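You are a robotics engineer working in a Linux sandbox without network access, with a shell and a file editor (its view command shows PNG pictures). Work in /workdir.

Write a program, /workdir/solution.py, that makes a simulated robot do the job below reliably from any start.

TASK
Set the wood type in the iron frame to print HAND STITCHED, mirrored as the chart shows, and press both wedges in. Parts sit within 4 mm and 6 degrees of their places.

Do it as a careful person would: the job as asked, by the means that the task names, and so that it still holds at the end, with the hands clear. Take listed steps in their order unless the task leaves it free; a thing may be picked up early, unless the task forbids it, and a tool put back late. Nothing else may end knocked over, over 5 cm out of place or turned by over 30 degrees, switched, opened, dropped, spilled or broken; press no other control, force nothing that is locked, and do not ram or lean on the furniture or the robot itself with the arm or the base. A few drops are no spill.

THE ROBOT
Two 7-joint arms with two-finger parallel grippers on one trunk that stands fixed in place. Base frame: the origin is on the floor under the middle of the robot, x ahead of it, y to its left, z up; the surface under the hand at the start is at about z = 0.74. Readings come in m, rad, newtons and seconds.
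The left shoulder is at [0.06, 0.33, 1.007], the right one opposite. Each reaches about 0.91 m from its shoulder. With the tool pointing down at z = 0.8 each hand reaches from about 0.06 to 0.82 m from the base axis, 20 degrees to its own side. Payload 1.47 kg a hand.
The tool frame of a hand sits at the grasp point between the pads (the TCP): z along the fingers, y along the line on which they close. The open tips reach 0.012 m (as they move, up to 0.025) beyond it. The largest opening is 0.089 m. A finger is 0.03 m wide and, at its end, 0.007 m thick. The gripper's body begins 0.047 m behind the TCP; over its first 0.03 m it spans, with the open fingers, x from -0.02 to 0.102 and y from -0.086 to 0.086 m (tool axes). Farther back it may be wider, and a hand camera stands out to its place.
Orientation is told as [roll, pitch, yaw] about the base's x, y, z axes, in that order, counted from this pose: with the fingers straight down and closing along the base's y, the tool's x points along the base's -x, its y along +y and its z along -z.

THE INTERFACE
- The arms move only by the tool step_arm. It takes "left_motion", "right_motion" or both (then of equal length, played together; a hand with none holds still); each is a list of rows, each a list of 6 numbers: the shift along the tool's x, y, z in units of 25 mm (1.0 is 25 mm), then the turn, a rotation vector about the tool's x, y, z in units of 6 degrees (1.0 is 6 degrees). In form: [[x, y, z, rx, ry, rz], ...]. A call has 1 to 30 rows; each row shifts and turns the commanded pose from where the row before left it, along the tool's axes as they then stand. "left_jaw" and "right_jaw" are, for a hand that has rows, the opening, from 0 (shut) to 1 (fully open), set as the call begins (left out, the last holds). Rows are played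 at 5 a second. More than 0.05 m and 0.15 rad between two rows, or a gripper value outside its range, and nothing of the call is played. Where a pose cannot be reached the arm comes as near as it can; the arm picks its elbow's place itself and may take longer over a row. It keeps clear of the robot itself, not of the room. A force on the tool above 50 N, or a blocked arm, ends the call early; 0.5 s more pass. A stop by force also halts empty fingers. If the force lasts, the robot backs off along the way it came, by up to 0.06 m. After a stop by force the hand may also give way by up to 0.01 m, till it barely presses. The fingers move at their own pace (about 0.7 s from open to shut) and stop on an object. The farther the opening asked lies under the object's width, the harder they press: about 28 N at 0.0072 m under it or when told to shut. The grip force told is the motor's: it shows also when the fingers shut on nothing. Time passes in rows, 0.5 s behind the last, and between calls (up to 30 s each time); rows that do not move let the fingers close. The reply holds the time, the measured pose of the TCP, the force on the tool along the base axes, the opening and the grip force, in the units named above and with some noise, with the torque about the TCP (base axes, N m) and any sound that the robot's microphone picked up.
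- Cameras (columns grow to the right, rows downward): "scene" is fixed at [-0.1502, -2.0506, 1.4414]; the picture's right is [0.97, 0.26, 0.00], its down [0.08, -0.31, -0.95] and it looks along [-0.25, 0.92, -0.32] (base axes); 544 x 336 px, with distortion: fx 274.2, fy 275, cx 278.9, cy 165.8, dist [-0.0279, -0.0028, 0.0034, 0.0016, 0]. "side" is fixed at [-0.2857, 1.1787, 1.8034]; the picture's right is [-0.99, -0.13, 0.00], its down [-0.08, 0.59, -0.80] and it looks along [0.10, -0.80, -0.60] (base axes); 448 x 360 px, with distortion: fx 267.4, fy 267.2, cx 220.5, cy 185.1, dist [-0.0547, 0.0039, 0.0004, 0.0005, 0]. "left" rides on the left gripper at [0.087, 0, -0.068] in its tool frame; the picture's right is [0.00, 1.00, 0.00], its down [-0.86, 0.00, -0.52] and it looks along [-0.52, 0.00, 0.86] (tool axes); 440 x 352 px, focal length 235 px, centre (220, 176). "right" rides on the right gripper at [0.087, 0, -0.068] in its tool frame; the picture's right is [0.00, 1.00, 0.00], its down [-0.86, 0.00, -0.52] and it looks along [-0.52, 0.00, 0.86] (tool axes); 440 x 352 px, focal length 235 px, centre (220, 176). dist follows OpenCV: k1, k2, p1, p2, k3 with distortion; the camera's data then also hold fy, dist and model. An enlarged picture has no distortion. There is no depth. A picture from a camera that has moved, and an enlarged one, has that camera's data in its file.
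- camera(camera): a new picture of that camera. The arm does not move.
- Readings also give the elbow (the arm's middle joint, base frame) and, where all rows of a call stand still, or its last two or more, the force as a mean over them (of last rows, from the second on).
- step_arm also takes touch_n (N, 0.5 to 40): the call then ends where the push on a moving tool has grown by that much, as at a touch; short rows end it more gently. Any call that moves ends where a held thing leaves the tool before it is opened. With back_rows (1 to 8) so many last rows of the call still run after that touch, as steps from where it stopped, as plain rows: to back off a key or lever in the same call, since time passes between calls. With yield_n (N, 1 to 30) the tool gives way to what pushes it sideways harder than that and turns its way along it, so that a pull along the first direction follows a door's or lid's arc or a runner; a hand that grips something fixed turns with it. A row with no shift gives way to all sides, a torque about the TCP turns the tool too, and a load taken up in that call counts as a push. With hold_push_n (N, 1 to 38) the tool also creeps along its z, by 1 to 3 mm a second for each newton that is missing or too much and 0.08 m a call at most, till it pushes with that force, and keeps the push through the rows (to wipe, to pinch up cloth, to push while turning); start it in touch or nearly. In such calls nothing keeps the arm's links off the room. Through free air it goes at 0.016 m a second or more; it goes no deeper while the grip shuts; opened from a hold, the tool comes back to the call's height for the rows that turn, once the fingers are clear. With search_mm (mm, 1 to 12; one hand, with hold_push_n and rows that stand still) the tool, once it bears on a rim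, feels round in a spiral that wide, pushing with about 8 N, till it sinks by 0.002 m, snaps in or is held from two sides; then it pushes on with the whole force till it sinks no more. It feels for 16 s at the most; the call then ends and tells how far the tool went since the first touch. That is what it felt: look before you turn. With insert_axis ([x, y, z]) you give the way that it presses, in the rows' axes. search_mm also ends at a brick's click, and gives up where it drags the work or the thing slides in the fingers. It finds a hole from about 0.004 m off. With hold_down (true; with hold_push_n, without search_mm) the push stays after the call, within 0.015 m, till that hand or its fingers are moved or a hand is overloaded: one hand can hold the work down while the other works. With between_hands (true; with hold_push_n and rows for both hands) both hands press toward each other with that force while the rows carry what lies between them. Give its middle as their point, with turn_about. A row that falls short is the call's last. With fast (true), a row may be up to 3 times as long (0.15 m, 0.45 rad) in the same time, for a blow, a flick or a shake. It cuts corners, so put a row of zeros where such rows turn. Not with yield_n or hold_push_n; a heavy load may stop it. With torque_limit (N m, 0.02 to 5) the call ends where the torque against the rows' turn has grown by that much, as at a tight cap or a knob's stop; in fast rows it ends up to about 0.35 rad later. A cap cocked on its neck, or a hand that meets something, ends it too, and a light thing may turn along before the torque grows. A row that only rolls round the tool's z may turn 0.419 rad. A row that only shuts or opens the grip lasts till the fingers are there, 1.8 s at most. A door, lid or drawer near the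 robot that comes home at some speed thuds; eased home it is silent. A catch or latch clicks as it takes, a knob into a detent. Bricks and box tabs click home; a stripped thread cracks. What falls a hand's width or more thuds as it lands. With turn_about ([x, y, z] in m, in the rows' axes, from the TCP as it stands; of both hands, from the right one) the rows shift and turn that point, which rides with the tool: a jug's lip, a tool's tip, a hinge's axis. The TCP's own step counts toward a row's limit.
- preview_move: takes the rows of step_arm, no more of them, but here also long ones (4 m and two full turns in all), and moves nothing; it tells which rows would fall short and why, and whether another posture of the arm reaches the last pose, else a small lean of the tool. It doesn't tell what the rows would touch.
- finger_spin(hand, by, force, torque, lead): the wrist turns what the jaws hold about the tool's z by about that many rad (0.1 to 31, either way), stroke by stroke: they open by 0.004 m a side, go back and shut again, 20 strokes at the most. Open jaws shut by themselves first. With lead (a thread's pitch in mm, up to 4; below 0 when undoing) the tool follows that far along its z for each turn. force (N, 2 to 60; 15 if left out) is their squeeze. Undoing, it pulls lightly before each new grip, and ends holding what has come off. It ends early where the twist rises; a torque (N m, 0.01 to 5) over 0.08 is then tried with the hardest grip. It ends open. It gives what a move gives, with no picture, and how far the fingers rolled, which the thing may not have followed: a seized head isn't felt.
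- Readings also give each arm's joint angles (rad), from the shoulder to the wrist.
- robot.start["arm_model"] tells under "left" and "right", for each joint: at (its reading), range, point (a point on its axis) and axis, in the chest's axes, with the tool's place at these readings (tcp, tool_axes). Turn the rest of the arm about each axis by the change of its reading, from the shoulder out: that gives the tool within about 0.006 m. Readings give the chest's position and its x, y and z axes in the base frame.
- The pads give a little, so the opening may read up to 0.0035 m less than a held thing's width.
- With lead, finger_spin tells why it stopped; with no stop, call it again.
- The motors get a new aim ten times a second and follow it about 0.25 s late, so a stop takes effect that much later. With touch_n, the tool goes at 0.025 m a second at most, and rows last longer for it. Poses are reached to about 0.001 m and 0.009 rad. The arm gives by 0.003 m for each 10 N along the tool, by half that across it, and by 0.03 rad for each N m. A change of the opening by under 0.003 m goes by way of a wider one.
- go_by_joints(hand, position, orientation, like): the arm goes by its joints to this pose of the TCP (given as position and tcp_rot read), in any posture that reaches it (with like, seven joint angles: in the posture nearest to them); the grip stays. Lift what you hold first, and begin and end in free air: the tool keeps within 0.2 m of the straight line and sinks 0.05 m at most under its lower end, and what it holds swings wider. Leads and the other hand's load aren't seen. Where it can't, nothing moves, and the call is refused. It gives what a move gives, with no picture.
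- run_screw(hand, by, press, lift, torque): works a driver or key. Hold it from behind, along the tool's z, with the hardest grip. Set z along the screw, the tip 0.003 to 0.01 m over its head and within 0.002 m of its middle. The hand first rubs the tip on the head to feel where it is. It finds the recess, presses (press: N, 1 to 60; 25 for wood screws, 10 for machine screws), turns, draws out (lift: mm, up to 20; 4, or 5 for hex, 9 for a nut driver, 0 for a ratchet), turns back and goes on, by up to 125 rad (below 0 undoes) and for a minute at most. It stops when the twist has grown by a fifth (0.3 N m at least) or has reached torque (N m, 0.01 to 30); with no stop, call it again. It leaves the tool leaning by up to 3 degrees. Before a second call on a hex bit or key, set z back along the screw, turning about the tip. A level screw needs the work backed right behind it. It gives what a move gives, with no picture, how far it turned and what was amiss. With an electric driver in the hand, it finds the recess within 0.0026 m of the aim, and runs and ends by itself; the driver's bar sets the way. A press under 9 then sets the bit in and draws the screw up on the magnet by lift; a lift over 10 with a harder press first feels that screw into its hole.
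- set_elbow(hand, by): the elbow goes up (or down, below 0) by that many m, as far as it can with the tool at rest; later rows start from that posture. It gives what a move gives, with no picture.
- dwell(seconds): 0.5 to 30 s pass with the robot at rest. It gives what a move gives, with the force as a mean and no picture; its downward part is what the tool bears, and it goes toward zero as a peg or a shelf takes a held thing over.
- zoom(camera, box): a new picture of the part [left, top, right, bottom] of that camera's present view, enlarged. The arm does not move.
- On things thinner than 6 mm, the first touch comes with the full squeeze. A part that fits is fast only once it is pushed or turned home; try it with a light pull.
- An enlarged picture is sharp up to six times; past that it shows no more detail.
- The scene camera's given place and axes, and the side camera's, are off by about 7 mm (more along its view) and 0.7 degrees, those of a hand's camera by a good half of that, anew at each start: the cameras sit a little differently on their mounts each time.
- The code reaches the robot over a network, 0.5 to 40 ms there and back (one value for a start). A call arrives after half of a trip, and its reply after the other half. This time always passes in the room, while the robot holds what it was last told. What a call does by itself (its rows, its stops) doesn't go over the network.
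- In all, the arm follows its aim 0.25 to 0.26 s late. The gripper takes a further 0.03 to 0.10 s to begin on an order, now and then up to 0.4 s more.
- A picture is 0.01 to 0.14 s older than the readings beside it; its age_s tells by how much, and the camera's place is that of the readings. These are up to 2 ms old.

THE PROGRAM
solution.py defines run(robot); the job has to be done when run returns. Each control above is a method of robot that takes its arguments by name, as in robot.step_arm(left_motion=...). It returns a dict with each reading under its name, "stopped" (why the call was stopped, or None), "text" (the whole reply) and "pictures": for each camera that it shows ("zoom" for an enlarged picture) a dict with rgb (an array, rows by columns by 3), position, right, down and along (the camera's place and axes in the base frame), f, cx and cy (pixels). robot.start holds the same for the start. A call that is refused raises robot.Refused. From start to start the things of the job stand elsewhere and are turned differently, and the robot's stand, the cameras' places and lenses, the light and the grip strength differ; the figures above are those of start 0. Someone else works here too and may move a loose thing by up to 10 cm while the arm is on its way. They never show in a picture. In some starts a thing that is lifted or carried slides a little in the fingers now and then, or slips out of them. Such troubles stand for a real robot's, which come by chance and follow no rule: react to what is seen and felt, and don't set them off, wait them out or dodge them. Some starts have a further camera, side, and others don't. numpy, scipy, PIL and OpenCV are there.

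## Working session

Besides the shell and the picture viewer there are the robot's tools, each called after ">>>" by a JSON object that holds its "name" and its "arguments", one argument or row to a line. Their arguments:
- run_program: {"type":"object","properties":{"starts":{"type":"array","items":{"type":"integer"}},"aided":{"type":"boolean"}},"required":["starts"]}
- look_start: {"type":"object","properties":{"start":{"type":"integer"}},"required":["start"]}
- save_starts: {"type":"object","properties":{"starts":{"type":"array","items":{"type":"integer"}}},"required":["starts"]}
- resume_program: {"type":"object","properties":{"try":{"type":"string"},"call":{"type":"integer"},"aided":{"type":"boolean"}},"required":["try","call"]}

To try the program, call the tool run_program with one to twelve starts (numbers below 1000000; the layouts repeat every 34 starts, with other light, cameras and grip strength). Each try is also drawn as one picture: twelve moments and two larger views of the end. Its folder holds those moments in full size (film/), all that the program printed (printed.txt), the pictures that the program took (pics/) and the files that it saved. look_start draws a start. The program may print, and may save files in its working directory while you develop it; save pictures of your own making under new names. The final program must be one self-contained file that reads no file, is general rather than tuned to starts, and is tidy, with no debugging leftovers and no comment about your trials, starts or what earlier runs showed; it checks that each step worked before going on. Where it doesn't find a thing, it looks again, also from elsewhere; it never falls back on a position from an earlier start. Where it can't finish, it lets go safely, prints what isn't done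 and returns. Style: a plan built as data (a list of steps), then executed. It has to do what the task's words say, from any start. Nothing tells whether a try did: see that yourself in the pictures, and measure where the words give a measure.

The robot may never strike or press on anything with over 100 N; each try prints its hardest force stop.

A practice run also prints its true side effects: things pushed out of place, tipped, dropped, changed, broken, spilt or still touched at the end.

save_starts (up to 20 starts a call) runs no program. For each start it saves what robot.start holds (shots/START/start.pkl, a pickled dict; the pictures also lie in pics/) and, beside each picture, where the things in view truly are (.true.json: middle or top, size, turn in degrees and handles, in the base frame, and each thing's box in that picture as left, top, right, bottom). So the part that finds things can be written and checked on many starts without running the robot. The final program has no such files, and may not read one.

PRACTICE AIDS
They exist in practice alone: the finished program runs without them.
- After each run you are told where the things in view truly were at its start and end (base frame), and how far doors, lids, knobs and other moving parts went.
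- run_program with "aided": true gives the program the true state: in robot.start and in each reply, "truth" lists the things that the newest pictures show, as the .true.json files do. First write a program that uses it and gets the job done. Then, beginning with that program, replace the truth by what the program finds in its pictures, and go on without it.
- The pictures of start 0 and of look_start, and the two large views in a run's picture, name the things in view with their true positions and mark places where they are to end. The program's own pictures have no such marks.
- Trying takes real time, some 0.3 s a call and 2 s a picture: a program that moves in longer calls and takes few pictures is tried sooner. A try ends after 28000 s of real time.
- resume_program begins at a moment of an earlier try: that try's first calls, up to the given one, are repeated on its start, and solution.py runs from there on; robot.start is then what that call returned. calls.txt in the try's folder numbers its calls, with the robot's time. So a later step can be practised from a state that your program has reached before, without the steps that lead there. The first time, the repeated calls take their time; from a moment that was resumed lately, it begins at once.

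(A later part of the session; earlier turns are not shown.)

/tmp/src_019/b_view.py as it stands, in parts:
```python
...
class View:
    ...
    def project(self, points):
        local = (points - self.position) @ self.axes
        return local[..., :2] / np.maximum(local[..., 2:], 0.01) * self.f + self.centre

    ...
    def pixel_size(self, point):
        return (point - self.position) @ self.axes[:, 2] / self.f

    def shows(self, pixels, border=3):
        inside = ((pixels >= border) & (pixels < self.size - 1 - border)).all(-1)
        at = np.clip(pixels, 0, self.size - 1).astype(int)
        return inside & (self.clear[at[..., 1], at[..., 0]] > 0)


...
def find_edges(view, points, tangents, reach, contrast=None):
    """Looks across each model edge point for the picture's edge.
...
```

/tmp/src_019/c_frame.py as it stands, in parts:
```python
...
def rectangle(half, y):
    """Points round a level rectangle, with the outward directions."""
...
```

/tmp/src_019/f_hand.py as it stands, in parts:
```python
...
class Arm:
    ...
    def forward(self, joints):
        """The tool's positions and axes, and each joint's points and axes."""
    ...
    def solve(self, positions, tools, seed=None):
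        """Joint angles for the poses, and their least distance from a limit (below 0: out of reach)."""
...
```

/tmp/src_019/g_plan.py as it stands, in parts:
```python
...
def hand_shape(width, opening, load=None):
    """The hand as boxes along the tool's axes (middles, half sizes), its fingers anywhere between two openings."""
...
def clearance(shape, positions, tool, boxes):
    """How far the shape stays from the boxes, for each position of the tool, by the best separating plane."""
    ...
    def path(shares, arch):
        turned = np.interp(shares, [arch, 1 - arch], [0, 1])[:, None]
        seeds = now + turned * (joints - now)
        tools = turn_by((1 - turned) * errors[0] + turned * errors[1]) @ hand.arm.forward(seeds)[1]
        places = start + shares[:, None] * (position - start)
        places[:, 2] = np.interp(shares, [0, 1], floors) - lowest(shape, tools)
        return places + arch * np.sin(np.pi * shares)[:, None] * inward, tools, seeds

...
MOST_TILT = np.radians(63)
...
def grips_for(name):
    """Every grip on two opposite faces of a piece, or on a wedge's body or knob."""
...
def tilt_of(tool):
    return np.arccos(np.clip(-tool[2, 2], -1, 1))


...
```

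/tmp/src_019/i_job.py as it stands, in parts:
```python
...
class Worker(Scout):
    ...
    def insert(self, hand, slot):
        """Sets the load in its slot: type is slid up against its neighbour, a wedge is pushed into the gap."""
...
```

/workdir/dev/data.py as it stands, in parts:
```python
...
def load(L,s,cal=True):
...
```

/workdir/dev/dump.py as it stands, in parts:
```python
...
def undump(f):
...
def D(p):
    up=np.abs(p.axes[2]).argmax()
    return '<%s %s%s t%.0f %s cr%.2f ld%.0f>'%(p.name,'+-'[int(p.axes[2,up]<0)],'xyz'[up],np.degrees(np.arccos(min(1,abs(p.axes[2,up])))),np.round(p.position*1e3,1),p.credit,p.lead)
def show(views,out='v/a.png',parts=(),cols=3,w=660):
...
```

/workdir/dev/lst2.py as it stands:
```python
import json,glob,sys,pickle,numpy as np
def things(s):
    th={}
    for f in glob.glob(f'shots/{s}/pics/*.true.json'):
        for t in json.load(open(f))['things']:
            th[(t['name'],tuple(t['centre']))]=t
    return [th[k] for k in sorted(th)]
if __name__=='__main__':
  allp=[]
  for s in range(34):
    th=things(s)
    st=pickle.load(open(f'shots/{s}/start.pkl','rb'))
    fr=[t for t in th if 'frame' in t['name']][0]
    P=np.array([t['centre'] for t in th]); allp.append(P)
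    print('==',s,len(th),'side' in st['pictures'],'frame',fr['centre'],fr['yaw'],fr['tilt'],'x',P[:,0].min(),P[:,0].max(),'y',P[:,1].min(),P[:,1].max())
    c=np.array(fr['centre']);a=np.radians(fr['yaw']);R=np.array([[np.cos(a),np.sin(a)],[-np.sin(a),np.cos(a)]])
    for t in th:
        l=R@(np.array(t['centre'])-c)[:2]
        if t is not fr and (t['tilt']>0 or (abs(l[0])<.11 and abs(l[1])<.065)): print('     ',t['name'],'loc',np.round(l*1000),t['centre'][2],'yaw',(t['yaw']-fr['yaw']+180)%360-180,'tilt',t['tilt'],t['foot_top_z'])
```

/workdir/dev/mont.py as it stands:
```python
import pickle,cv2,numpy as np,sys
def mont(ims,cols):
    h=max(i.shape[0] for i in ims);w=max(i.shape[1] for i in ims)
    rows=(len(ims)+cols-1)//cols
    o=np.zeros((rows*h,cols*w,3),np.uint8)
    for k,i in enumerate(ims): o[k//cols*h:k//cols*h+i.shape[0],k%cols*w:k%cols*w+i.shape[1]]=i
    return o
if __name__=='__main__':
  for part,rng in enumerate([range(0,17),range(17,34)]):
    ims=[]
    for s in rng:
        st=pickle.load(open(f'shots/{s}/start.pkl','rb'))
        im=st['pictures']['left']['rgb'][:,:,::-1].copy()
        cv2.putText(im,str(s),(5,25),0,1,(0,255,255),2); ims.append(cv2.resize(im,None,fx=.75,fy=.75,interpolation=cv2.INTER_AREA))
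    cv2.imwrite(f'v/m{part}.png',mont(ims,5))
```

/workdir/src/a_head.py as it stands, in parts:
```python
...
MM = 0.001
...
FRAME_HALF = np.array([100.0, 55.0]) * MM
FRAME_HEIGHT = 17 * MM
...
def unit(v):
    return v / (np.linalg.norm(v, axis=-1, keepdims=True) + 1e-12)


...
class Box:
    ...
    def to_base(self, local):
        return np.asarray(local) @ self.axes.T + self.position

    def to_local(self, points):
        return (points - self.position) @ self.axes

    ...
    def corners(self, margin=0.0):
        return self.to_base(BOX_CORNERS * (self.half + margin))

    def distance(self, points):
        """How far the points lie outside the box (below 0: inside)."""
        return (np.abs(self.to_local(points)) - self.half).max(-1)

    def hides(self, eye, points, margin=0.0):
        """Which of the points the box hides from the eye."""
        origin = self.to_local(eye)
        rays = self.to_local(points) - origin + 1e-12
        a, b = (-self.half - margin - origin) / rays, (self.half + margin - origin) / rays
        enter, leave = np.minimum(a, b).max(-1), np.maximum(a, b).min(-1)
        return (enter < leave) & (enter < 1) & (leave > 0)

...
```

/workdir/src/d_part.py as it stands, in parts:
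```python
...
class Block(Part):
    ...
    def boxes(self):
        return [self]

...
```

```bash
cd /workdir; cat > /tmp/t.py <<'E'
import re,glob,numpy as np
np.set_printoptions(precision=2,suppress=True,linewidth=170)
for f in sorted(glob.glob('runs/01[679]*/track.txt')):
    J=np.array([[float(x) for x in re.findall(r'\[([^\[\]]*)\]\s*$',l)[0].split()] for l in open(f) if ' play ' in l])
    print(f[5:17],len(J),'min',J.min(0),'max',J.max(0),'n q6<.25:',(J[:,5]<.25).sum(),'|q5|>1.2:',(abs(J[:,4])>1.2).sum(),'|q3|>.8',(abs(J[:,2])>.8).sum(),'>1.3',(abs(J[:,2])>1.3).sum())
E
python /tmp/t.py; python -c "
import pickle;d=pickle.load(open('runs/019_start152/arm.pkl','rb'));print(d['arm_model']['left']['range'])"
```

```text
016_start0/t 381 min [-1.77 -1.4  -0.34  1.1  -0.89  0.31 -2.87] max [0.92 1.   2.22 3.11 0.76 1.49 2.72] n q6<.25: 0 |q5|>1.2: 0 |q3|>.8 64 >1.3 16
016_start10/ 402 min [-2.35 -1.4  -0.66  0.74 -0.73 -0.38 -2.63] max [1.   1.17 1.9  3.11 1.3  1.38 2.9 ] n q6<.25: 5 |q5|>1.2: 3 |q3|>.8 24 >1.3 7
016_start12/ 552 min [-0.56 -1.41 -0.84  0.95 -0.91  0.3  -2.77] max [1.35 1.01 1.26 3.12 0.62 1.5  3.05] n q6<.25: 0 |q5|>1.2: 0 |q3|>.8 9 >1.3 0
016_start18/ 388 min [-1.1  -1.4  -0.41  0.92 -1.97  0.31 -2.75] max [0.92 1.07 2.03 3.11 0.52 1.86 2.59] n q6<.25: 0 |q5|>1.2: 5 |q3|>.8 32 >1.3 3
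016_start27/ 388 min [-1.72 -1.41 -0.62  0.69 -1.34  0.1  -2.82] max [0.92 1.4  2.   3.12 1.08 1.71 2.93] n q6<.25: 4 |q5|>1.2: 3 |q3|>.8 32 >1.3 5
016_start33/ 327 min [-2.02 -1.4  -0.39  1.01 -1.88  0.3  -2.59] max [0.92 1.19 2.05 3.11 0.43 1.83 2.76] n q6<.25: 0 |q5|>1.2: 18 |q3|>.8 28 >1.3 2
017_start104 353 min [-1.05 -1.41 -0.97  0.98 -0.89  0.3  -3.  ] max [1.24 1.19 1.9  3.12 0.6  1.54 2.72] n q6<.25: 0 |q5|>1.2: 0 |q3|>.8 22 >1.3 1
017_start106 324 min [-1.4  -1.41 -0.35  0.93 -0.92 -0.02 -2.54] max [0.92 1.07 2.13 3.12 1.66 2.06 2.76] n q6<.25: 5 |q5|>1.2: 3 |q3|>.8 27 >1.3 6
017_start107 290 min [-1.36 -1.4  -0.35  0.97 -2.06  0.31 -2.48] max [0.92 1.25 1.95 3.11 0.46 1.41 2.84] n q6<.25: 0 |q5|>1.2: 5 |q3|>.8 3 >1.3 1
017_start108 387 min [-0.87 -1.41 -0.47  1.04 -1.71  0.24 -2.86] max [0.99 0.96 1.49 3.12 0.84 1.54 2.71] n q6<.25: 2 |q5|>1.2: 4 |q3|>.8 27 >1.3 1
017_start110 465 min [-1.09 -1.41 -0.89  0.95 -1.08  0.3  -2.79] max [1.1  1.07 1.8  3.12 0.51 1.67 2.81] n q6<.25: 0 |q5|>1.2: 0 |q3|>.8 20 >1.3 8
017_start114 331 min [-2.62 -1.4  -0.39  0.92 -1.03 -0.02 -2.35] max [0.92 1.02 2.5  3.11 1.09 1.46 2.87] n q6<.25: 5 |q5|>1.2: 0 |q3|>.8 49 >1.3 14
017_start115 364 min [-0.95 -1.4  -0.52  0.71 -1.04  0.3  -2.64] max [0.92 1.16 1.79 3.11 0.6  1.46 2.58] n q6<.25: 0 |q5|>1.2: 0 |q3|>.8 16 >1.3 2
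019_start150 324 min [-1.22 -1.4  -1.74  0.94 -1.01  0.31 -2.63] max [2.13 1.03 1.93 3.11 0.81 1.45 2.78] n q6<.25: 0 |q5|>1.2: 0 |q3|>.8 38 >1.3 5
019_start151 323 min [-1.32 -1.41 -0.44  1.06 -0.85  0.31 -2.39] max [0.92 1.1  1.82 3.12 0.79 1.42 3.01] n q6<.25: 0 |q5|>1.2: 0 |q3|>.8 30 >1.3 4
019_start152 271 min [-2.83 -1.4  -0.48  0.98 -2.16 -1.67 -2.62] max [0.95 1.05 2.2  3.11 0.69 1.56 3.06] n q6<.25: 18 |q5|>1.2: 28 |q3|>.8 57 >1.3 36
019_start153 562 min [-1.44 -1.4  -0.9   0.8  -1.98  0.23 -2.66] max [1.01 1.19 1.74 3.12 1.25 1.75 2.93] n q6<.25: 3 |q5|>1.2: 19 |q3|>.8 30 >1.3 3
019_start155 313 min [-1.14 -1.41 -0.54  0.82 -0.93  0.31 -2.54] max [0.92 1.17 1.75 3.12 0.5  1.39 2.83] n q6<.25: 0 |q5|>1.2: 0 |q3|>.8 20 >1.3 2
019_start156 314 min [-1.22 -1.4  -0.27  0.88 -1.11  0.3  -2.77] max [0.92 1.13 1.81 3.11 0.43 1.51 2.59] n q6<.25: 0 |q5|>1.2: 0 |q3|>.8 42 >1.3 3
019_start178 592 min [-1.21 -1.41 -1.05  0.97 -1.28  0.25 -2.9 ] max [1.39 1.15 1.81 3.12 0.73 1.54 2.94] n q6<.25: 0 |q5|>1.2: 2 |q3|>.8 45 >1.3 3
[[-3.05433, 3.05433], [-2.02458, 2.05949], [-3.05433, 3.05433], [-0.05236, 3.15905], [-3.05433, 3.05433], [-1.65806, 3.10669], [-3.05433, 3.05433]]
```

```bash
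cd /workdir; diff -r /tmp/src_019 src | head -150; ls data/*.scene | wc -l; ls runs/019_start153/ | head -60
```

```text
diff -r /tmp/src_019/a_head.py src/a_head.py
16c16
< from scipy import ndimage
---
> from scipy import ndimage, sparse
diff -r /tmp/src_019/d_part.py src/d_part.py
24c24
<         cv2.circle(red, pixels([0, 4.9])[0].tolist(), 4 * 64, 255, -1, shift=3)
---
>         cv2.circle(red, pixels([0, 5.5])[0].tolist(), 4 * 64, 255, -1, shift=3)
30c30
<             cv2.polylines(red, [pixels(stroke * 8.3 + [0, 5.1])], False, 255, 13, shift=3)
---
>             cv2.polylines(red, [pixels(stroke * [8.1, 8.5] + [0, 5.7])], False, 245, 10, shift=3)
35c35,53
< MARKS = {name: draw_marks(name) for name in [*LETTERS, "sprig"]}
---
> class Stencils:
>     """Every piece's mark of one colour, in each quarter turn and shifted by a few cells."""
> 
>     NAMES = [*LETTERS, "sprig"]
> 
>     def __init__(self, layer, shifts):
>         marks = [draw_marks(name)[layer] for name in self.NAMES]
>         self.table = sparse.vstack([sparse.csr_matrix(np.rot90(np.roll(mark, shift, (0, 1)), -quarter).ravel())
>                                     for quarter in range(4) for mark in marks for shift in shifts]).tocsr()
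>         self.squares = self.table.power(2)
> 
>     def explain(self, ink, seen):
>         """How much of a face's ink (square mm) each mark explains at its best shift, by quarter turn and name."""
>         border = [(64 - cells // 2,) * 2 for cells in seen.shape]
>         gains = self.table @ np.pad(2 * seen * ink, border).ravel() - self.squares @ np.pad(seen, border).ravel()
>         return gains.reshape(4, len(self.NAMES), -1).max(2) * (INK_CELL / MM) ** 2
> 
> 
> BLACK_MARKS, RED_MARKS = Stencils(0, [(0, 0)]), Stencils(1, grid(range(-2, 3), range(-1, 2)))
43c61
<     just_seen = False
---
>     just_seen = spare = False
56a75,80
>     face_read = False
> 
>     @property
>     def spare(self):
>         """Whether it is a letter that the forme does not need; only its black face is trusted for that."""
>         return self.name in SPARES and self.face_read
60c84
<         return self.lead >= 12
---
>         return self.lead >= 12 and (self.face_read or self.name not in SPARES)
96,100c120,123
<             red, green, blue = np.moveaxis(colour, -1, 0)
<             black = cv2.morphologyEx(red, cv2.MORPH_BLACKHAT, np.ones((17, 17), np.uint8))
<             black *= black > 0.2
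<             warmth = red - green - np.median((red - green)[shown])
<             redness = np.clip((warmth - 0.08) / 0.45, 0, 1)
---
>             dark = cv2.morphologyEx(colour, cv2.MORPH_BLACKHAT, np.ones((17, 17), np.uint8))
>             black, tinted, _ = np.moveaxis(np.clip(dark / 0.9, 0, 1) * (dark > 0.2), -1, 0)
>             less_red, less_green, _ = np.moveaxis(cv2.GaussianBlur(dark, (0, 0), 3), -1, 0)
>             reddish = np.clip(((less_green - less_red) / (less_green + 0.05) - 0.1) / 0.12, 0, 1)
103,104c126,127
<             alien = ((red - blue < -0.27) & (black == 0)) | is_brass(colour)
<             ink += quality ** 3 * np.array([np.clip(black / 0.9, 0, 1) * (1 - redness), redness, alien])
---
>             alien = ((colour[..., 0] - colour[..., 2] < -0.27) & (black == 0)) | is_brass(colour)
>             ink += quality ** 3 * np.array([black * (1 - reddish), tinted * reddish, alien])
116c139
<         gains, inked, area = {}, 0, 1
---
>         black, red, inked, area = {}, {}, 0, 1
121,128c144,147
<             for quarter in range(4):
<                 up = np.round(turn_by(face[2] * -quarter * np.pi / 2) @ face[1])
<                 turned, weight = np.rot90(ink, quarter, (1, 2)), np.rot90(seen, quarter)
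<                 window = tuple(slice(64 - n // 2, 64 + n // 2) for n in weight.shape)
<                 for name, marks in MARKS.items():
<                     gains[name, *face[2], *up] = [
<                         (weight * mark[window] * (2 * layer - mark[window])).sum() * (INK_CELL / MM) ** 2
<                         for layer, mark in zip(turned, marks)]
---
>             ups = np.round(spin(face[2], -np.pi / 2 * np.arange(4)) @ face[1])
>             sides = [(*face[2], *up) for up in ups]
>             black.update(zip(sides, BLACK_MARKS.explain(ink[0], seen)))
>             red.update(zip(sides, RED_MARKS.explain(ink[1], seen)))
130c149
<         for name, (i, swap) in itertools.product(MARKS, enumerate(BOX_SWAPS)):
---
>         for (n, name), (i, swap) in itertools.product(enumerate(Stencils.NAMES), enumerate(BOX_SWAPS)):
132c151,152
<             gain = gains[name, *top, *back][0] + 2 * gains[name, *-back, *top][1]
---
>             printed = black[(*top, *back)][n]
>             gain = printed + 3 * red[(*-back, *top)][n]
134,136c154,157
<             earlier = trust * (name == self.name and swap.trace() == 3)
<             readings.append((gain + earlier - 6 * np.maximum(misfit - 0.5, 0).sum(), gain, name, i))
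<         (best, self.likeness, self.name, i), (second, *_) = sorted(readings, reverse=True)[:2]
---
>             same = name == self.name and swap.trace() == 3
>             readings.append((gain + trust * same - 6 * np.maximum(misfit - 0.5, 0).sum(), gain, name, i,
>                              printed > 12 or (same and self.face_read)))
>         (best, self.likeness, self.name, i, self.face_read), (second, *_) = sorted(readings, reverse=True)[:2]
diff -r /tmp/src_019/e_gwedge.py src/e_gwedge.py
22c22
<     sure = True
---
>     sure = face_read = True
diff -r /tmp/src_019/e_scene.py src/e_scene.py
118c118
<         return [part for part in self.parts if part not in done and not (part.name in SPARES and part.sure)]
---
>         return [part for part in self.parts if part not in done and not part.spare]
12
arm.pkl
calls.txt
d01_stock.pkl
d02_stock.pkl
d03_stock.pkl
d04_stock.pkl
d05_stock.pkl
d06_setback.pkl
d07_stock.pkl
d08_stock.pkl
d09_stock.pkl
d10_stock.pkl
d11_stock.pkl
d12_stock.pkl
d13_stock.pkl
d14_stock.pkl
d15_stock.pkl
d16_stock.pkl
d17_stock.pkl
d18_stock.pkl
d19_stock.pkl
d20_stock.pkl
d21_stock.pkl
d22_stock.pkl
d23_setback.pkl
d24_stock.pkl
d25_stock.pkl
d26_setback.pkl
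d27_stock.pkl
d28_setback.pkl
d29_stock.pkl
d30_setback.pkl
d31_stock.pkl
d32_stock.pkl
film
film.png
log.txt
pics
printed.txt
solution.py
track.txt
```

```bash
cd /workdir; cat > /tmp/t.py <<'E'
import sys,time; sys.path.insert(0,'/workdir/dev')
from dump import *
job,sc,views=undump('runs/019_start153/d06*')
p=[p for p in sc.parts if p.name=='C'][0]; print(D(p),p.axes, 'chart dist',sc.chart.distance(p.position))
print([ (D(q),round(float(q.distance(p.corners()).min())*1e3)) for q in sc.parts if q is not p and q.distance(p.position)<.06])
for t in sc.trays: print('tray',t.to_local(p.position))
arm=job.hands[0].arm; boxes=sc.boxes(but=p)
for g in grips_for('C'):
    tool=p.axes@g.turn
    if tilt_of(tool)<MOST_TILT and abs(tool[2,1])<.72:
        mid=p.to_base(g.offsets[g.costs.argmin()])[None]
        j,room=arm.solve(mid,tool[None]); r2=arm.solve(mid+.06*Z,tool[None],j)[1]
        w=arm.forward(j)[2][:,4]
        cl=clearance(hand_shape(g.width,g.width+.005),p.to_base(g.offsets),tool,boxes).max()
        print('w%.0f tilt %.0f z'%(g.width*1e3,np.degrees(tilt_of(tool))),tool[:,2],'x',tool[:,0],j[0],'room %.2f %.2f'%(room[0],r2[0]),'wz %.2f chart %.2f clear %.1f'%(w[0,2],sc.chart.distance(w)[0],cl*1e3))
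E
python /tmp/t.py; grep -n "transfer <C" runs/019_start153/log.txt
```

```text
<C +z t0 [806.6 374.3 752.3] cr0.96 ld25> [[ 1.    0.03 -0.  ]
 [-0.03  1.   -0.  ]
 [ 0.    0.    1.  ]] chart dist 0.12517381807161648
[]
tray [0.16 0.67 0.  ]
tray [0.14 0.13 0.  ]
w18 tilt 60 z [-0.03 -0.87 -0.5 ] x [ 0.02  0.5  -0.87] [-0.35  1.5   0.    0.44  0.93  1.62  1.06] room -1.00 -1.00 wz 0.93 chart 0.33 clear -22.6
w18 tilt 45 z [-0.02 -0.71 -0.71] x [ 0.02  0.71 -0.71] [-0.3   1.55  0.    0.25  0.7   1.58  1.18] room -1.00 -1.00 wz 0.96 chart 0.30 clear 4.7
w18 tilt 30 z [-0.02 -0.5  -0.87] x [ 0.03  0.87 -0.5 ] [-0.23  1.56  0.    0.14  0.48  1.54  1.28] room -1.00 -1.00 wz 0.99 chart 0.25 clear 9.0
w18 tilt 15 z [-0.01 -0.26 -0.97] x [ 0.03  0.97 -0.26] [-0.15  1.53  0.    0.15  0.25  1.48  1.37] room -1.00 -1.00 wz 1.00 chart 0.20 clear 11.6
w18 tilt 0 z [ 0.  0. -1.] x [0.03 1.   0.  ] [-0.06  1.51  0.    0.17  0.    1.45  1.48] room -1.00 -1.00 wz 1.01 chart 0.20 clear 15.3
w18 tilt 15 z [ 0.01  0.26 -0.97] x [0.03 0.97 0.26] [ 0.03  1.51 -0.    0.2  -0.26  1.42  1.6 ] room -1.00 -1.00 wz 1.00 chart 0.21 clear 15.1
w18 tilt 30 z [ 0.02  0.5  -0.87] x [0.03 0.87 0.5 ] [ 0.11  1.52 -0.    0.24 -0.51  1.43  1.73] room -1.00 -1.00 wz 0.98 chart 0.21 clear 14.2
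w18 tilt 45 z [ 0.02  0.71 -0.71] x [0.02 0.71 0.71] [ 0.17  1.45 -0.    0.45 -0.77  1.41  1.9 ] room -1.00 -1.00 wz 0.95 chart 0.21 clear 3.8
w18 tilt 60 z [ 0.03  0.87 -0.5 ] x [0.02 0.5  0.87] [ 0.23  1.39 -0.    0.66 -1.    1.44  2.07] room -1.00 -1.00 wz 0.92 chart 0.22 clear -13.4
w18 tilt 60 z [-0.03 -0.87 -0.5 ] x [-0.02 -0.5   0.87] [-0.35  1.5   0.    0.44  0.93  1.62 -2.08] room -1.00 -1.00 wz 0.93 chart 0.33 clear 14.2
w18 tilt 45 z [-0.02 -0.71 -0.71] x [-0.02 -0.71  0.71] [-0.3   1.55  0.    0.25  0.7   1.58 -1.96] room -1.00 -1.00 wz 0.96 chart 0.30 clear 11.6
w18 tilt 30 z [-0.02 -0.5  -0.87] x [-0.03 -0.87  0.5 ] [-0.23  1.56  0.    0.14  0.48  1.54 -1.86] room -1.00 -1.00 wz 0.99 chart 0.25 clear 9.0
w18 tilt 15 z [-0.01 -0.26 -0.97] x [-0.03 -0.97  0.26] [-0.15  1.53  0.    0.15  0.25  1.48 -1.77] room -1.00 -1.00 wz 1.00 chart 0.20 clear 11.6
w18 tilt 0 z [ 0.  0. -1.] x [-0.03 -1.   -0.  ] [-0.06  1.51  0.    0.17  0.    1.45 -1.66] room -1.00 -1.00 wz 1.01 chart 0.20 clear 15.3
w18 tilt 15 z [ 0.01  0.26 -0.97] x [-0.03 -0.97 -0.26] [ 0.03  1.51 -0.    0.2  -0.26  1.42 -1.54] room -1.00 -1.00 wz 1.00 chart 0.21 clear 3.3
w18 tilt 30 z [ 0.02  0.5  -0.87] x [-0.03 -0.87 -0.5 ] [ 0.11  1.52 -0.    0.24 -0.51  1.43 -1.42] room -1.00 -1.00 wz 0.98 chart 0.21 clear -11.7
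w18 tilt 45 z [ 0.02  0.71 -0.71] x [-0.02 -0.71 -0.71] [ 0.17  1.45 -0.    0.45 -0.77  1.41 -1.25] room -1.00 -1.00 wz 0.95 chart 0.21 clear -25.4
w18 tilt 60 z [ 0.03  0.87 -0.5 ] x [-0.02 -0.5  -0.87] [ 0.23  1.39 -0.    0.66 -1.    1.44 -1.07] room -1.00 -1.00 wz 0.92 chart 0.22 clear -43.8
w24 tilt 60 z [ 0.87 -0.03 -0.5 ] x [-0.5   0.02 -0.87] [-0.14  1.07  0.03  1.68 -0.21 -0.65 -3.08] room -0.02 0.01 wz 0.82 chart 0.24 clear -43.8
w24 tilt 45 z [ 0.71 -0.02 -0.71] x [-0.71  0.02 -0.71] [-0.18  0.96  0.04  1.62 -0.47 -0.24 -2.83] room 0.22 -1.00 wz 0.88 chart 0.24 clear -16.3
w24 tilt 30 z [ 0.5  -0.02 -0.87] x [-0.87  0.03 -0.5 ] [-0.06  0.93  0.    1.48  0.2   0.22  2.87] room 0.18 0.14 wz 0.94 chart 0.25 clear -3.3
w24 tilt 15 z [ 0.26 -0.01 -0.97] x [-0.97  0.03 -0.26] [-0.07  1.04  0.    1.12  0.04  0.72  3.02] room 0.04 0.03 wz 0.98 chart 0.22 clear -1.7
w24 tilt 0 z [ 0.  0. -1.] x [-1.    0.03 -0.  ] [-0.06  1.51 -0.    0.17  0.    1.45  3.05] room -1.00 -1.00 wz 1.01 chart 0.20 clear 0.4
w24 tilt 15 z [-0.26  0.01 -0.97] x [-0.97  0.03  0.26] [-0.05  1.18 -0.    0.77 -0.02  1.3   3.06] room -1.00 -1.00 wz 1.02 chart 0.21 clear -1.9
w24 tilt 30 z [-0.5   0.02 -0.87] x [-0.87  0.03  0.5 ] [-0.05  1.22 -0.    0.66 -0.03  1.63  3.07] room -1.00 -1.00 wz 1.03 chart 0.21 clear -2.8
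w24 tilt 45 z [-0.71  0.02 -0.71] x [-0.71  0.02  0.71] [-0.04  1.24 -0.    0.6  -0.05  1.82  3.07] room -1.00 -1.00 wz 1.04 chart 0.21 clear -2.4
w24 tilt 60 z [-0.87  0.03 -0.5 ] x [-0.5   0.02  0.87] [-0.03  1.22 -0.    0.6  -0.06  1.94  3.05] room -1.00 -1.00 wz 1.05 chart 0.22 clear -3.3
w24 tilt 60 z [ 0.87 -0.03 -0.5 ] x [ 0.5  -0.02  0.87] [-0.14  1.07  0.03  1.68 -0.21 -0.65  0.06] room 0.99 1.08 wz 0.82 chart 0.24 clear -2.8
w24 tilt 45 z [ 0.71 -0.02 -0.71] x [ 0.71 -0.02  0.71] [-0.18  0.96  0.04  1.62 -0.47 -0.24  0.31] room 1.00 -1.00 wz 0.88 chart 0.24 clear -2.4
w24 tilt 30 z [ 0.5  -0.02 -0.87] x [ 0.87 -0.03  0.5 ] [-0.06  0.93  0.    1.48  0.2   0.22 -0.27] room 0.86 0.88 wz 0.94 chart 0.25 clear -3.3
w24 tilt 15 z [ 0.26 -0.01 -0.97] x [ 0.97 -0.03  0.26] [-0.07  1.04  0.    1.12  0.04  0.72 -0.12] room 0.50 0.49 wz 0.98 chart 0.22 clear -1.7
w24 tilt 0 z [ 0.  0. -1.] x [ 1.   -0.03  0.  ] [-0.06  1.51 -0.    0.17  0.    1.45 -0.09] room -1.00 -1.00 wz 1.01 chart 0.20 clear 0.4
w24 tilt 15 z [-0.26  0.01 -0.97] x [ 0.97 -0.03 -0.26] [-0.05  1.18 -0.    0.77 -0.02  1.3  -0.08] room -1.00 -1.00 wz 1.02 chart 0.21 clear -1.9
w24 tilt 30 z [-0.5   0.02 -0.87] x [ 0.87 -0.03 -0.5 ] [-0.05  1.22 -0.    0.66 -0.03  1.63 -0.07] room -1.00 -1.00 wz 1.03 chart 0.21 clear -2.8
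w24 tilt 45 z [-0.71  0.02 -0.71] x [ 0.71 -0.02 -0.71] [-0.04  1.24 -0.    0.6  -0.05  1.82 -0.08] room -1.00 -1.00 wz 1.04 chart 0.21 clear -2.4
w24 tilt 60 z [-0.87  0.03 -0.5 ] x [ 0.5  -0.02 -0.87] [-0.03  1.22 -0.    0.6  -0.06  1.94 -0.09] room -1.00 -1.00 wz 1.05 chart 0.22 clear -22.8
374: 953.8 #845  transfer <C +z t0 [806.6 374.3 752.3] yaw-1 cr0.98 ld54> {left c21.3 w24 tiltB15 FINAL [652. -38. 758.]} C (place 5 from the right in the front row)
414:1088.4 #1150  transfer <C +x t0 [775.2 177.7 766. ] yaw131 cr0.74 ld32> {left c9.4 w24 tiltB30 stage [540.  25. 752.]} C (place 5 from the right in the front row)
426:1155.2 #1174  transfer <C +x t0 [539.9   8.8 749.1] yaw90 cr0.73 ld25> {right c9.2 w24 tiltB60 stage [540.  10. 752.]} C (place 5 from the right in the front row)
435:1189.1 #1193  transfer <C +z t0 [540.2   8.7 751.5] yaw-90 cr1.03 ld48> {right c4.7 w24 tiltB0 FINAL [652. -38. 758.]} C (place 5 from the right in the front row)
```

```bash
cd /workdir; cat > /tmp/t.py <<'E'
import sys,time; sys.path.insert(0,'/workdir/dev')
from data import *
far=[]
for s in range(34):
    for x in things(s):
        if 'block' in x['name'] or 'wedge' in x['name']:
            c=np.array(x['centre']); d=min(np.hypot(c[0]-.06,c[1]-y) for y in(.33,-.33)); far.append((round(d,3),s,x['name'],list(c)))
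for f in sorted(far)[::-1][:25]: print(f[:3],np.array(f[3])*1e3)
E
python /tmp/t.py; grep -n "<C " runs/019_start153/log.txt | head -5; sed -n 374,384p runs/019_start153/log.txt | cut -c1-220;  sed -n 535,575p runs/019_start153/log.txt | cut -c1-220
```

```text
(np.float64(0.798), 24, 'letter t block') [805. -44. 752.]
(np.float64(0.776), 23, 'letter t block') [ 811. -136.  752.]
(np.float64(0.776), 1, 'letter n block') [773. -23. 752.]
(np.float64(0.769), 23, 'sprig block') [774. -44. 752.]
(np.float64(0.767), 10, 'letter n block') [ 805. -147.  768.]
(np.float64(0.765), 27, 'letter e block') [778. -67. 752.]
(np.float64(0.763), 33, 'letter c block') [772.  56. 752.]
(np.float64(0.762), 32, 'letter h block') [821. 367. 752.]
(np.float64(0.759), 22, 'letter a block') [816. 396. 752.]
(np.float64(0.758), 22, 'brass wedge') [784. 106. 757.]
(np.float64(0.757), 30, 'letter h block') [790. 131. 752.]
(np.float64(0.756), 32, 'letter d block') [783. 109. 752.]
(np.float64(0.755), 1, 'letter d block') [811. 249. 752.]
(np.float64(0.754), 10, 'sprig block') [741.  -6. 752.]
(np.float64(0.747), 17, 'letter c block') [806. 374. 752.]
(np.float64(0.742), 26, 'letter s block') [762. -89. 752.]
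(np.float64(0.742), 26, 'letter n block') [728.  -6. 752.]
(np.float64(0.742), 22, 'letter n block') [732.  16. 752.]
(np.float64(0.742), 9, 'letter n block') [754.  68. 752.]
(np.float64(0.741), 1, 'letter c block') [726.  -6. 749.]
(np.float64(0.738), 27, 'letter d block') [742.  48. 752.]
(np.float64(0.736), 19, 'letter a block') [726. -16. 752.]
(np.float64(0.733), 12, 'sprig block') [743. -63. 752.]
(np.float64(0.726), 11, 'sprig block') [726.  41. 752.]
(np.float64(0.723), 8, 'letter d block') [716.  27. 752.]
20:  97.8 #251          <C +z t0 [806.6 374.3 752.3] yaw-2 cr0.96 ld25>
288: 659.1 #661  plan <C +z t0 [806.6 374.3 752.3] yaw-2 cr0.96 ld25> m1.2 cpu 0.3
289: 659.1 #661  plan <C +z t0 [806.6 374.3 752.3] yaw-2 cr0.96 ld25> m-1.5 cpu 0.0
292: 681.0 #676          <C +z t0 [806.3 374.1 752.3] yaw-1 cr0.76 ld50>
294: 681.0 #676  plan <C +z t0 [806.3 374.1 752.3] yaw-1 cr0.76 ld50> m1.2 cpu 0.0
 953.8 #845  transfer <C +z t0 [806.6 374.3 752.3] yaw-1 cr0.98 ld54> {left c21.3 w24 tiltB15 FINAL [652. -38. 758.]} C (place 5 from the right in the front row)
 959.1 #848      confirm True <C +z t0 [806.6 374.6 752.3] yaw-1 cr1.06 ld48> moved [ 0.   0.3 -0. ] 0.0 deg local  
 963.5 #850        move 8 {'touch_n': 5} [820.3 373.9 780.4] F [ 0.3 -0.2 -0.1] stopped in row 8 (left hand): the force on the tool changed by as much as w
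 964.8 #851    picked True opening 23.9 F [-0.3  0.8  1.1]
 970.2 #853      SETBACK C slipped out of the fingers
 970.2 #853      dumped d23_setback.pkl
 970.2 #853  explore [626.5  58.4 831.4] 0.1250
 989.5 #900    frame [-0.47  0.29 -0.03] share 0.78
 989.5 #900    frame [-0.47  0.29 -0.03] share 0.78
 989.5 #900    stock cpu 2.7 [0, 0] puzzles ADDEHHIKLNRSTTsww
 989.5 #900          <D +z t0 [700.4 -37.6 759.5] yaw-88 cr0.88 ld39>
1363.0 #1350      release left <D +z t0 [649.7  17.8 758.5] yaw-88 cr0.97 ld1015>
1366.1 #1354        frame [ 0.08  0.25 -0.08] share 0.95
1366.1 #1354        confirm True <D +z t0 [650.4  18.5 758.5] yaw-87 cr1.01 ld45> moved [0.4 1.6 0. ] 0.3 deg local [-50.9 -23.6   1.5] 
1366.1 #1354  STEP set wedge (place 6 from the right in the back row)
1366.1 #1354  plan <wedge +z t0 [ 603.1 -326.4  774.1] yaw80 cr0.74 ld0> m1.2 {right c12.1 w15 tiltB15 FINAL [697.  39. 765.]} cpu 1.3
1366.1 #1354  plan <wedge +z t0 [ 639.3 -244.4  773.9] yaw75 cr0.70 ld0> m1.2 {right c12.1 w15 tiltB15 FINAL [697.  39. 765.]} cpu 1.0
1366.1 #1354  transfer <wedge +z t0 [ 639.3 -244.4  773.9] yaw75 cr0.70 ld0> {right c12.1 w15 tiltB15 FINAL [697.  39. 765.]} wedge (place 6 from the right in the back row)
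1375.9 #1360      confirm True <wedge +z t0 [ 639.  -244.   773.9] yaw75 cr0.81 ld0> moved [-0.2  0.4 -0. ] 0.6 deg local  
1381.3 #1363    picked True opening 14.3 F [-0.4  0.4  0.4]
1385.7 #1367    held sh [ 0.5 -0.1  0.5] turn -1 cr 0.80 
1385.7 #1367    frame [-0.59 -1.17 -0.71] share 0.71
1385.7 #1367    frame [-0.61 -1.17 -0.72] share 0.71
1385.7 #1367    insert right wedge (place 6 from the right in the back row)
1385.7 #1367      enter right wedge (place 6 from the right in the back row) 0
1388.1 #1368          move 3 {'touch_n': 6} [-71.5  23.8  37. ] F [ 0.4  0.3 -0.6] 
1389.8 #1369          move 6 {'touch_n': 5} [-68.9  23.9  19.5] F [-0.4  0.1 -0.9] 
1389.8 #1371        held sh [0.3 0.2 0.3] turn 1 cr 0.78 
1389.8 #1371        frame [0. 0. 0.] share 0.00
1389.8 #1371        frame [ 1.76 -1.23  0.71] share 0.00
1389.8 #1371        SETBACK the frame is not where it was
1389.8 #1371        dumped d28_setback.pkl
1389.8 #1371  put_away right
1391.7 #1374    held sh [-0.2 -0.1 -0.1] turn -2 cr 0.85 
1396.9 #1377    held sh [-0.1  0.5 -0.2] turn -0 cr 0.86 
1396.9 #1377    lower right {right c4.5 w15 tiltB17 stage [540.  -5. 757.]}
1402.1 #1379        move 9 {'touch_n': 3.5} [ -28.6 -133.5    2.5] F [-1.1  0.5  0.9] stopped in row 8 (right hand): the force on the tool changed by as much as 
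1402.1 #1379      release right <wedge +z t0 [540.  -5. 757.] yaw-60 cr0.85 ld0>
1405.1 #1383        confirm True <wedge +z t0 [539.9  -5.3 757. ] yaw-60 cr0.80 ld0> moved [-0.7  0.4  0. ] 0.4 deg local  
1405.1 #1383  explore [674.7 -30.9 757. ] inf
1405.1 #1383    survey
1500.0 #1633      frame [0.31 1.35 0.63] share 0.80
1500.0 #1633      frame [-1.3   1.1   0.06] share 0.82
1500.0 #1633      stock cpu 37.3 [6, 0] puzzles ACDDEHHIKLNRSTTsww
1500.0 #1633            <K +z t0 [573.7 186.5 768.6] yaw-93 cr0.91 ld86>
1500.0 #1633            <R +z t0 [ 730.3 -364.3  768.9] yaw-90 cr0.94 ld48>
1500.0 #1633            <L +z t0 [ 730.4 -224.2  768.3] yaw-90 cr0.65 ld52>
1500.0 #1633            <wedge +z t0 [ 603.2 -326.5  774.1] yaw80 cr0.67 ld0>
1500.0 #1633            <H +z t0 [702.4 -97.9 759.6] yaw-87 cr0.87 ld35>
1500.0 #1633            <A +z t3 [701.8 -76.9 759.1] yaw-88 cr0.73 ld88>
1500.0 #1633            <N +z t0 [701.1 -56.6 759.5] yaw-88 cr0.72 ld28>
1500.0 #1633            <D +z t0 [700.1 -37.4 759.5] yaw-87 cr0.73 ld32>
```

```bash
cd /workdir; sed -n 60,170p src/c_frame.py; cat > /tmp/t.py <<'E'
import sys,time; sys.path.insert(0,'/workdir/dev')
from dump import *
job,sc,views=undump('runs/019_start153/d28*')
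show(views[-2:],parts=[job.hands[1].held],cols=2)
E
python /tmp/t.py
```

```text
        """This frame, and the same with front and back changed over."""
        return self, Frame(*self.values + [0, 0, np.pi])

    def covers(self, point, margin):
        return (np.abs(self.to_local(point)[..., :2]) < FRAME_HALF + margin).all(-1)

    def label(self):
        """The corners of the label, with a little to spare."""
        return self.to_base(BOX_CORNERS[::2] * [*LABEL_HALF + MM, 0] + LABEL_Y * Y)

    def boxes(self):
        """The frame as solid boxes: the plate under the channels, the three rails and the two ends."""
        (x, y), (inner_x, inner_y), row = FRAME_HALF, CHANNEL_HALF, ROW_Y["back"]
        spans = [(-x, x, -y, y, -CHANNEL_DEPTH), (-x, x, inner_y - row, row - inner_y, 0),
                 (-x, x, row + inner_y, y, 0), (-x, x, -y, -row - inner_y, 0),
                 (inner_x, x, -y, y, 0), (-x, -inner_x, -y, y, 0)]
        return [box_between(self, [x0, y0, -FRAME_HEIGHT], [x1, y1, top]) for x0, x1, y0, y1, top in spans]

    def edges(self, view, detail):
        """Points on the edges that the view shows well, their directions and the colour change across them."""
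        eye = self.to_local(view.position)
        points, outward = rectangle(FRAME_HALF, 0)
        wall_shows = ((eye - points) * outward).sum(1) > 0
        sets = [(points - wall_shows[:, None] * Z * FRAME_HEIGHT, outward, [1, 0, -1])]
        if detail:
            sets = [(points[~wall_shows], outward[~wall_shows], [0.8, 0.2, -0.4]),
                    (*rectangle(LABEL_HALF, LABEL_Y), LABEL_CONTRAST)]
            for y in ROW_Y.values():
                points, outward = rectangle(CHANNEL_HALF, y)
                wall_shows = (unit(eye - points) * outward).sum(1) < -0.12
                sets.append((points[wall_shows], outward[wall_shows], [0.4, 0.4, 0.4]))
        points, outward = (np.concatenate([s[i] for s in sets]) for i in (0, 1))
        contrast = np.concatenate([np.tile(s[2], (len(s[0]), 1)) for s in sets])
        return points, np.cross(outward, Z), contrast


def box_between(holder, low, high):
    """The box between two corners, which are given in the holder's axes."""
    return Box(holder.to_base(np.add(low, high) / 2), holder.axes, np.subtract(high, low) / 2)


def rectangle(half, y):
    """Points round a level rectangle, with the outward directions."""
    points, outward = [], []
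    for axis, side in itertools.product((0, 1), (-1, 1)):
        run = np.linspace(-1, 1, int(half[1 - axis] / 0.003) + 4)[1:-1] * half[1 - axis]
        points.append(np.eye(3)[axis] * side * half[axis] + run[:, None] * np.eye(3)[1 - axis] + y * Y)
        outward.append(np.tile(np.eye(3)[axis] * side, (len(run), 1)))
    return np.concatenate(points), np.concatenate(outward)


def locate_frame(bench):
    """The frame's rough place, front and back not told apart: an iron rectangle with no iron round it. Or None."""
    score, *values = bench.match(bench.iron, FRAME_HALF, range(0, 180, 4), band=0.02)
    return Frame(*values) if score > 0.5 else None


def label_shown(frame, views):
    """The share of the outline of the label FRONT that the views show where this frame would have it."""
    points, outward = rectangle(LABEL_HALF, LABEL_Y)
    places, tangents = frame.to_base(points), np.cross(outward, Z) @ frame.axes.T
    agreed = tried = 0
    for view in views:
        found, _, strength = find_edges(view, places, tangents, 1.2 * MM, np.tile(LABEL_CONTRAST, (len(points), 1)))
        misses = np.linalg.norm(found - view.project(places), axis=1) * view.pixel_size(frame.position)
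        agreed += ((strength > 0.05) & (misses < 0.6 * MM)).sum()
        tried += view.shows(view.project(places)).sum()
    return agreed / max(tried, 20)


def fit_frame(frame, views, reaches, others=(), mounts=()):
    """Fits the frame, and the camera mounts that are given, to the edges in the views that no other box hides.

    Returns the frame and the share of its edge points that agree.
    """
    def aim_views(values):
        for i, mount in enumerate(mounts):
            for view in views:
                if view.mount is mount:
                    view.aim(values[3 + 9 * i:12 + 9 * i])

    def misses(values):
        aim_views(values)
        trial = Frame(*values[:3])
        return np.concatenate([((view.project(trial.to_base(points)) - found) * normals).sum(1)
                               * view.pixel_size(frame.position) for view, points, found, normals in marks])

    values = np.concatenate([frame.values, *mounts])
    spread = [0.02, 0.02, 0.2] + ([0.001] * 3 + [0.003] * 3 + [0.0004] * 3) * len(mounts)
    for reach in reaches:
        marks, tried = [], 0
        for view in views:
            points, tangents, contrast = frame.edges(view, detail=reach < 4 * MM)
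            places = frame.to_base(points)
            shown = view.shows(view.project(places))
            for box in others:
                shown &= ~box.hides(view.position, places, 0.5 * MM)
            found, normals, strength = find_edges(view, places, tangents @ frame.axes.T, reach, contrast)
            good = shown & (strength > 0.03)
            marks.append((view, points[good], found[good], normals[good]))
            tried += shown.sum()
        expected = np.concatenate([frame.values, np.zeros(9 * len(mounts))])
        values, left = robust_fit(misses, values, 8, reach / 2.5, (expected, np.multiply(spread, 1 + reach / MM)))
        aim_views(values)
        frame = Frame(*values[:3])
    for i, mount in enumerate(mounts):
        mount[:] = values[3 + 9 * i:12 + 9 * i]
    return frame, (np.abs(left) < 0.6 * MM).sum() / max(tried, 20)
```

View /workdir/v/a.png

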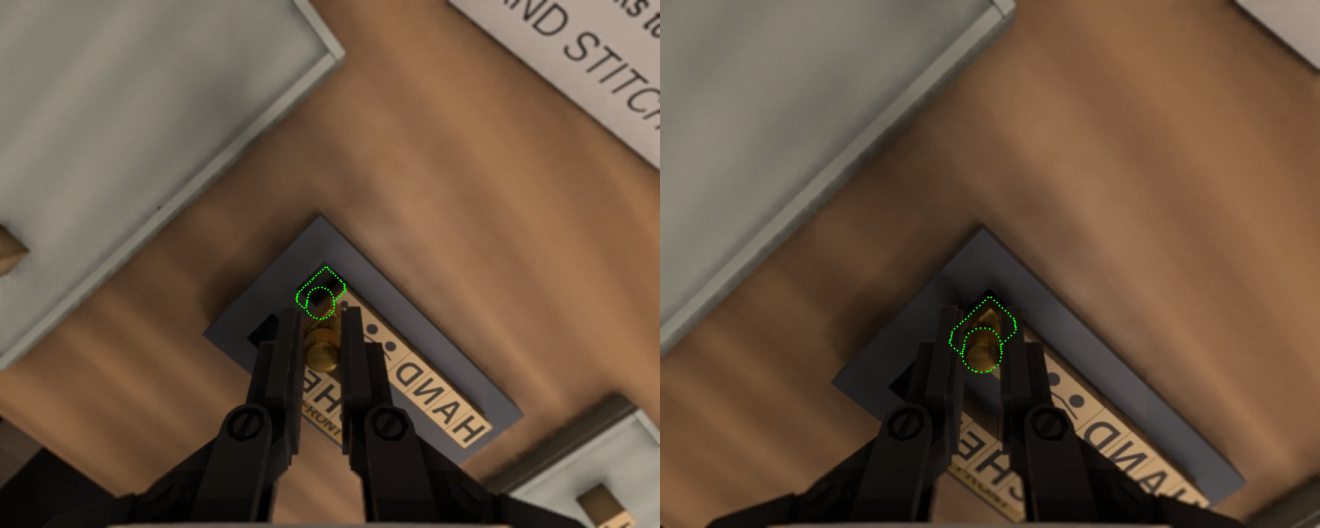

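```bash
cd /workdir; cat > /tmp/t.py <<'E'
import sys,time; sys.path.insert(0,'/workdir/dev')
from dump import *
for f in sorted(glob.glob('runs/01[79]*/d01_stock.pkl')):
    job,sc,views=undump(f); fr=sc.frame; o={'foot':[], 'top':[]}; n=0
    for v in views[-8:]:
        eye=fr.to_local(v.position); pts,out=rectangle(FRAME_HALF,0); ws=(unit(eye-pts)*out).sum(1)>0.0
        if ws.sum()<3: continue
        pts,out=pts[ws],out[ws]
        for k,dz,c in(('foot',FRAME_HEIGHT,[1,0,-1]),('top',0,[-.1,-.3,-.6])):
            pl=fr.to_base(pts-dz*Z); sh=v.shows(v.project(pl))
            for p in sc.parts: sh&=~p.hides(v.position,pl,.5*MM)
            fo,no,st=find_edges(v,pl,np.cross(out,Z)@fr.axes.T,1.5*MM,np.tile(c,(len(pl),1)))
            d=((fo-v.project(pl))*no).sum(1)*v.pixel_size(fr.position)*1e3
            o[k]+=list(np.where(st>.03,d,np.nan)[sh])
    print(f[5:17],*['%s n%d found %.2f med %.2f within.6 %.2f'%(k,len(d),np.isfinite(d).mean(),np.nanmedian(d),(np.abs(d)<.6).mean()) for k,d in ((k,np.array(d)) for k,d in o.items())])
E
python /tmp/t.py 2>&1 | grep -v Warn
```

```text
017_start104 foot n215 found 0.65 med -1.03 within.6 0.20 top n215 found 1.00 med -0.32 within.6 0.87
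017_start106 foot n284 found 0.60 med -1.18 within.6 0.07 top n278 found 0.98 med -0.38 within.6 0.82
017_start107 foot n290 found 0.77 med -1.01 within.6 0.16 top n290 found 1.00 med -0.43 within.6 0.63
017_start108 foot n215 found 0.62 med -1.25 within.6 0.05 top n214 found 1.00 med -0.36 within.6 0.85
017_start110 foot n360 found 0.82 med -1.07 within.6 0.20 top n360 found 0.97 med -0.59 within.6 0.46
017_start114 foot n290 found 0.93 med -0.58 within.6 0.39 top n290 found 1.00 med 0.01 within.6 0.88
017_start115 foot n278 found 0.80 med -1.01 within.6 0.19 top n269 found 1.00 med -0.45 within.6 0.80
019_start150 foot n220 found 0.87 med -1.21 within.6 0.10 top n216 found 0.99 med -0.42 within.6 0.81
019_start151 foot n290 found 0.78 med -0.85 within.6 0.19 top n290 found 0.99 med -0.35 within.6 0.75
019_start152 foot n208 found 0.91 med -1.02 within.6 0.13 top n215 found 1.00 med -0.34 within.6 0.82
019_start153 foot n238 found 0.62 med -0.62 within.6 0.29 top n232 found 1.00 med -0.24 within.6 0.78
019_start155 foot n262 found 0.83 med -0.88 within.6 0.30 top n266 found 1.00 med -0.41 within.6 0.77
019_start156 foot n273 found 0.79 med -1.00 within.6 0.21 top n263 found 0.99 med -0.24 within.6 0.76
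019_start178 foot n360 found 0.72 med -0.84 within.6 0.25 top n360 found 1.00 med -0.41 within.6 0.72
```

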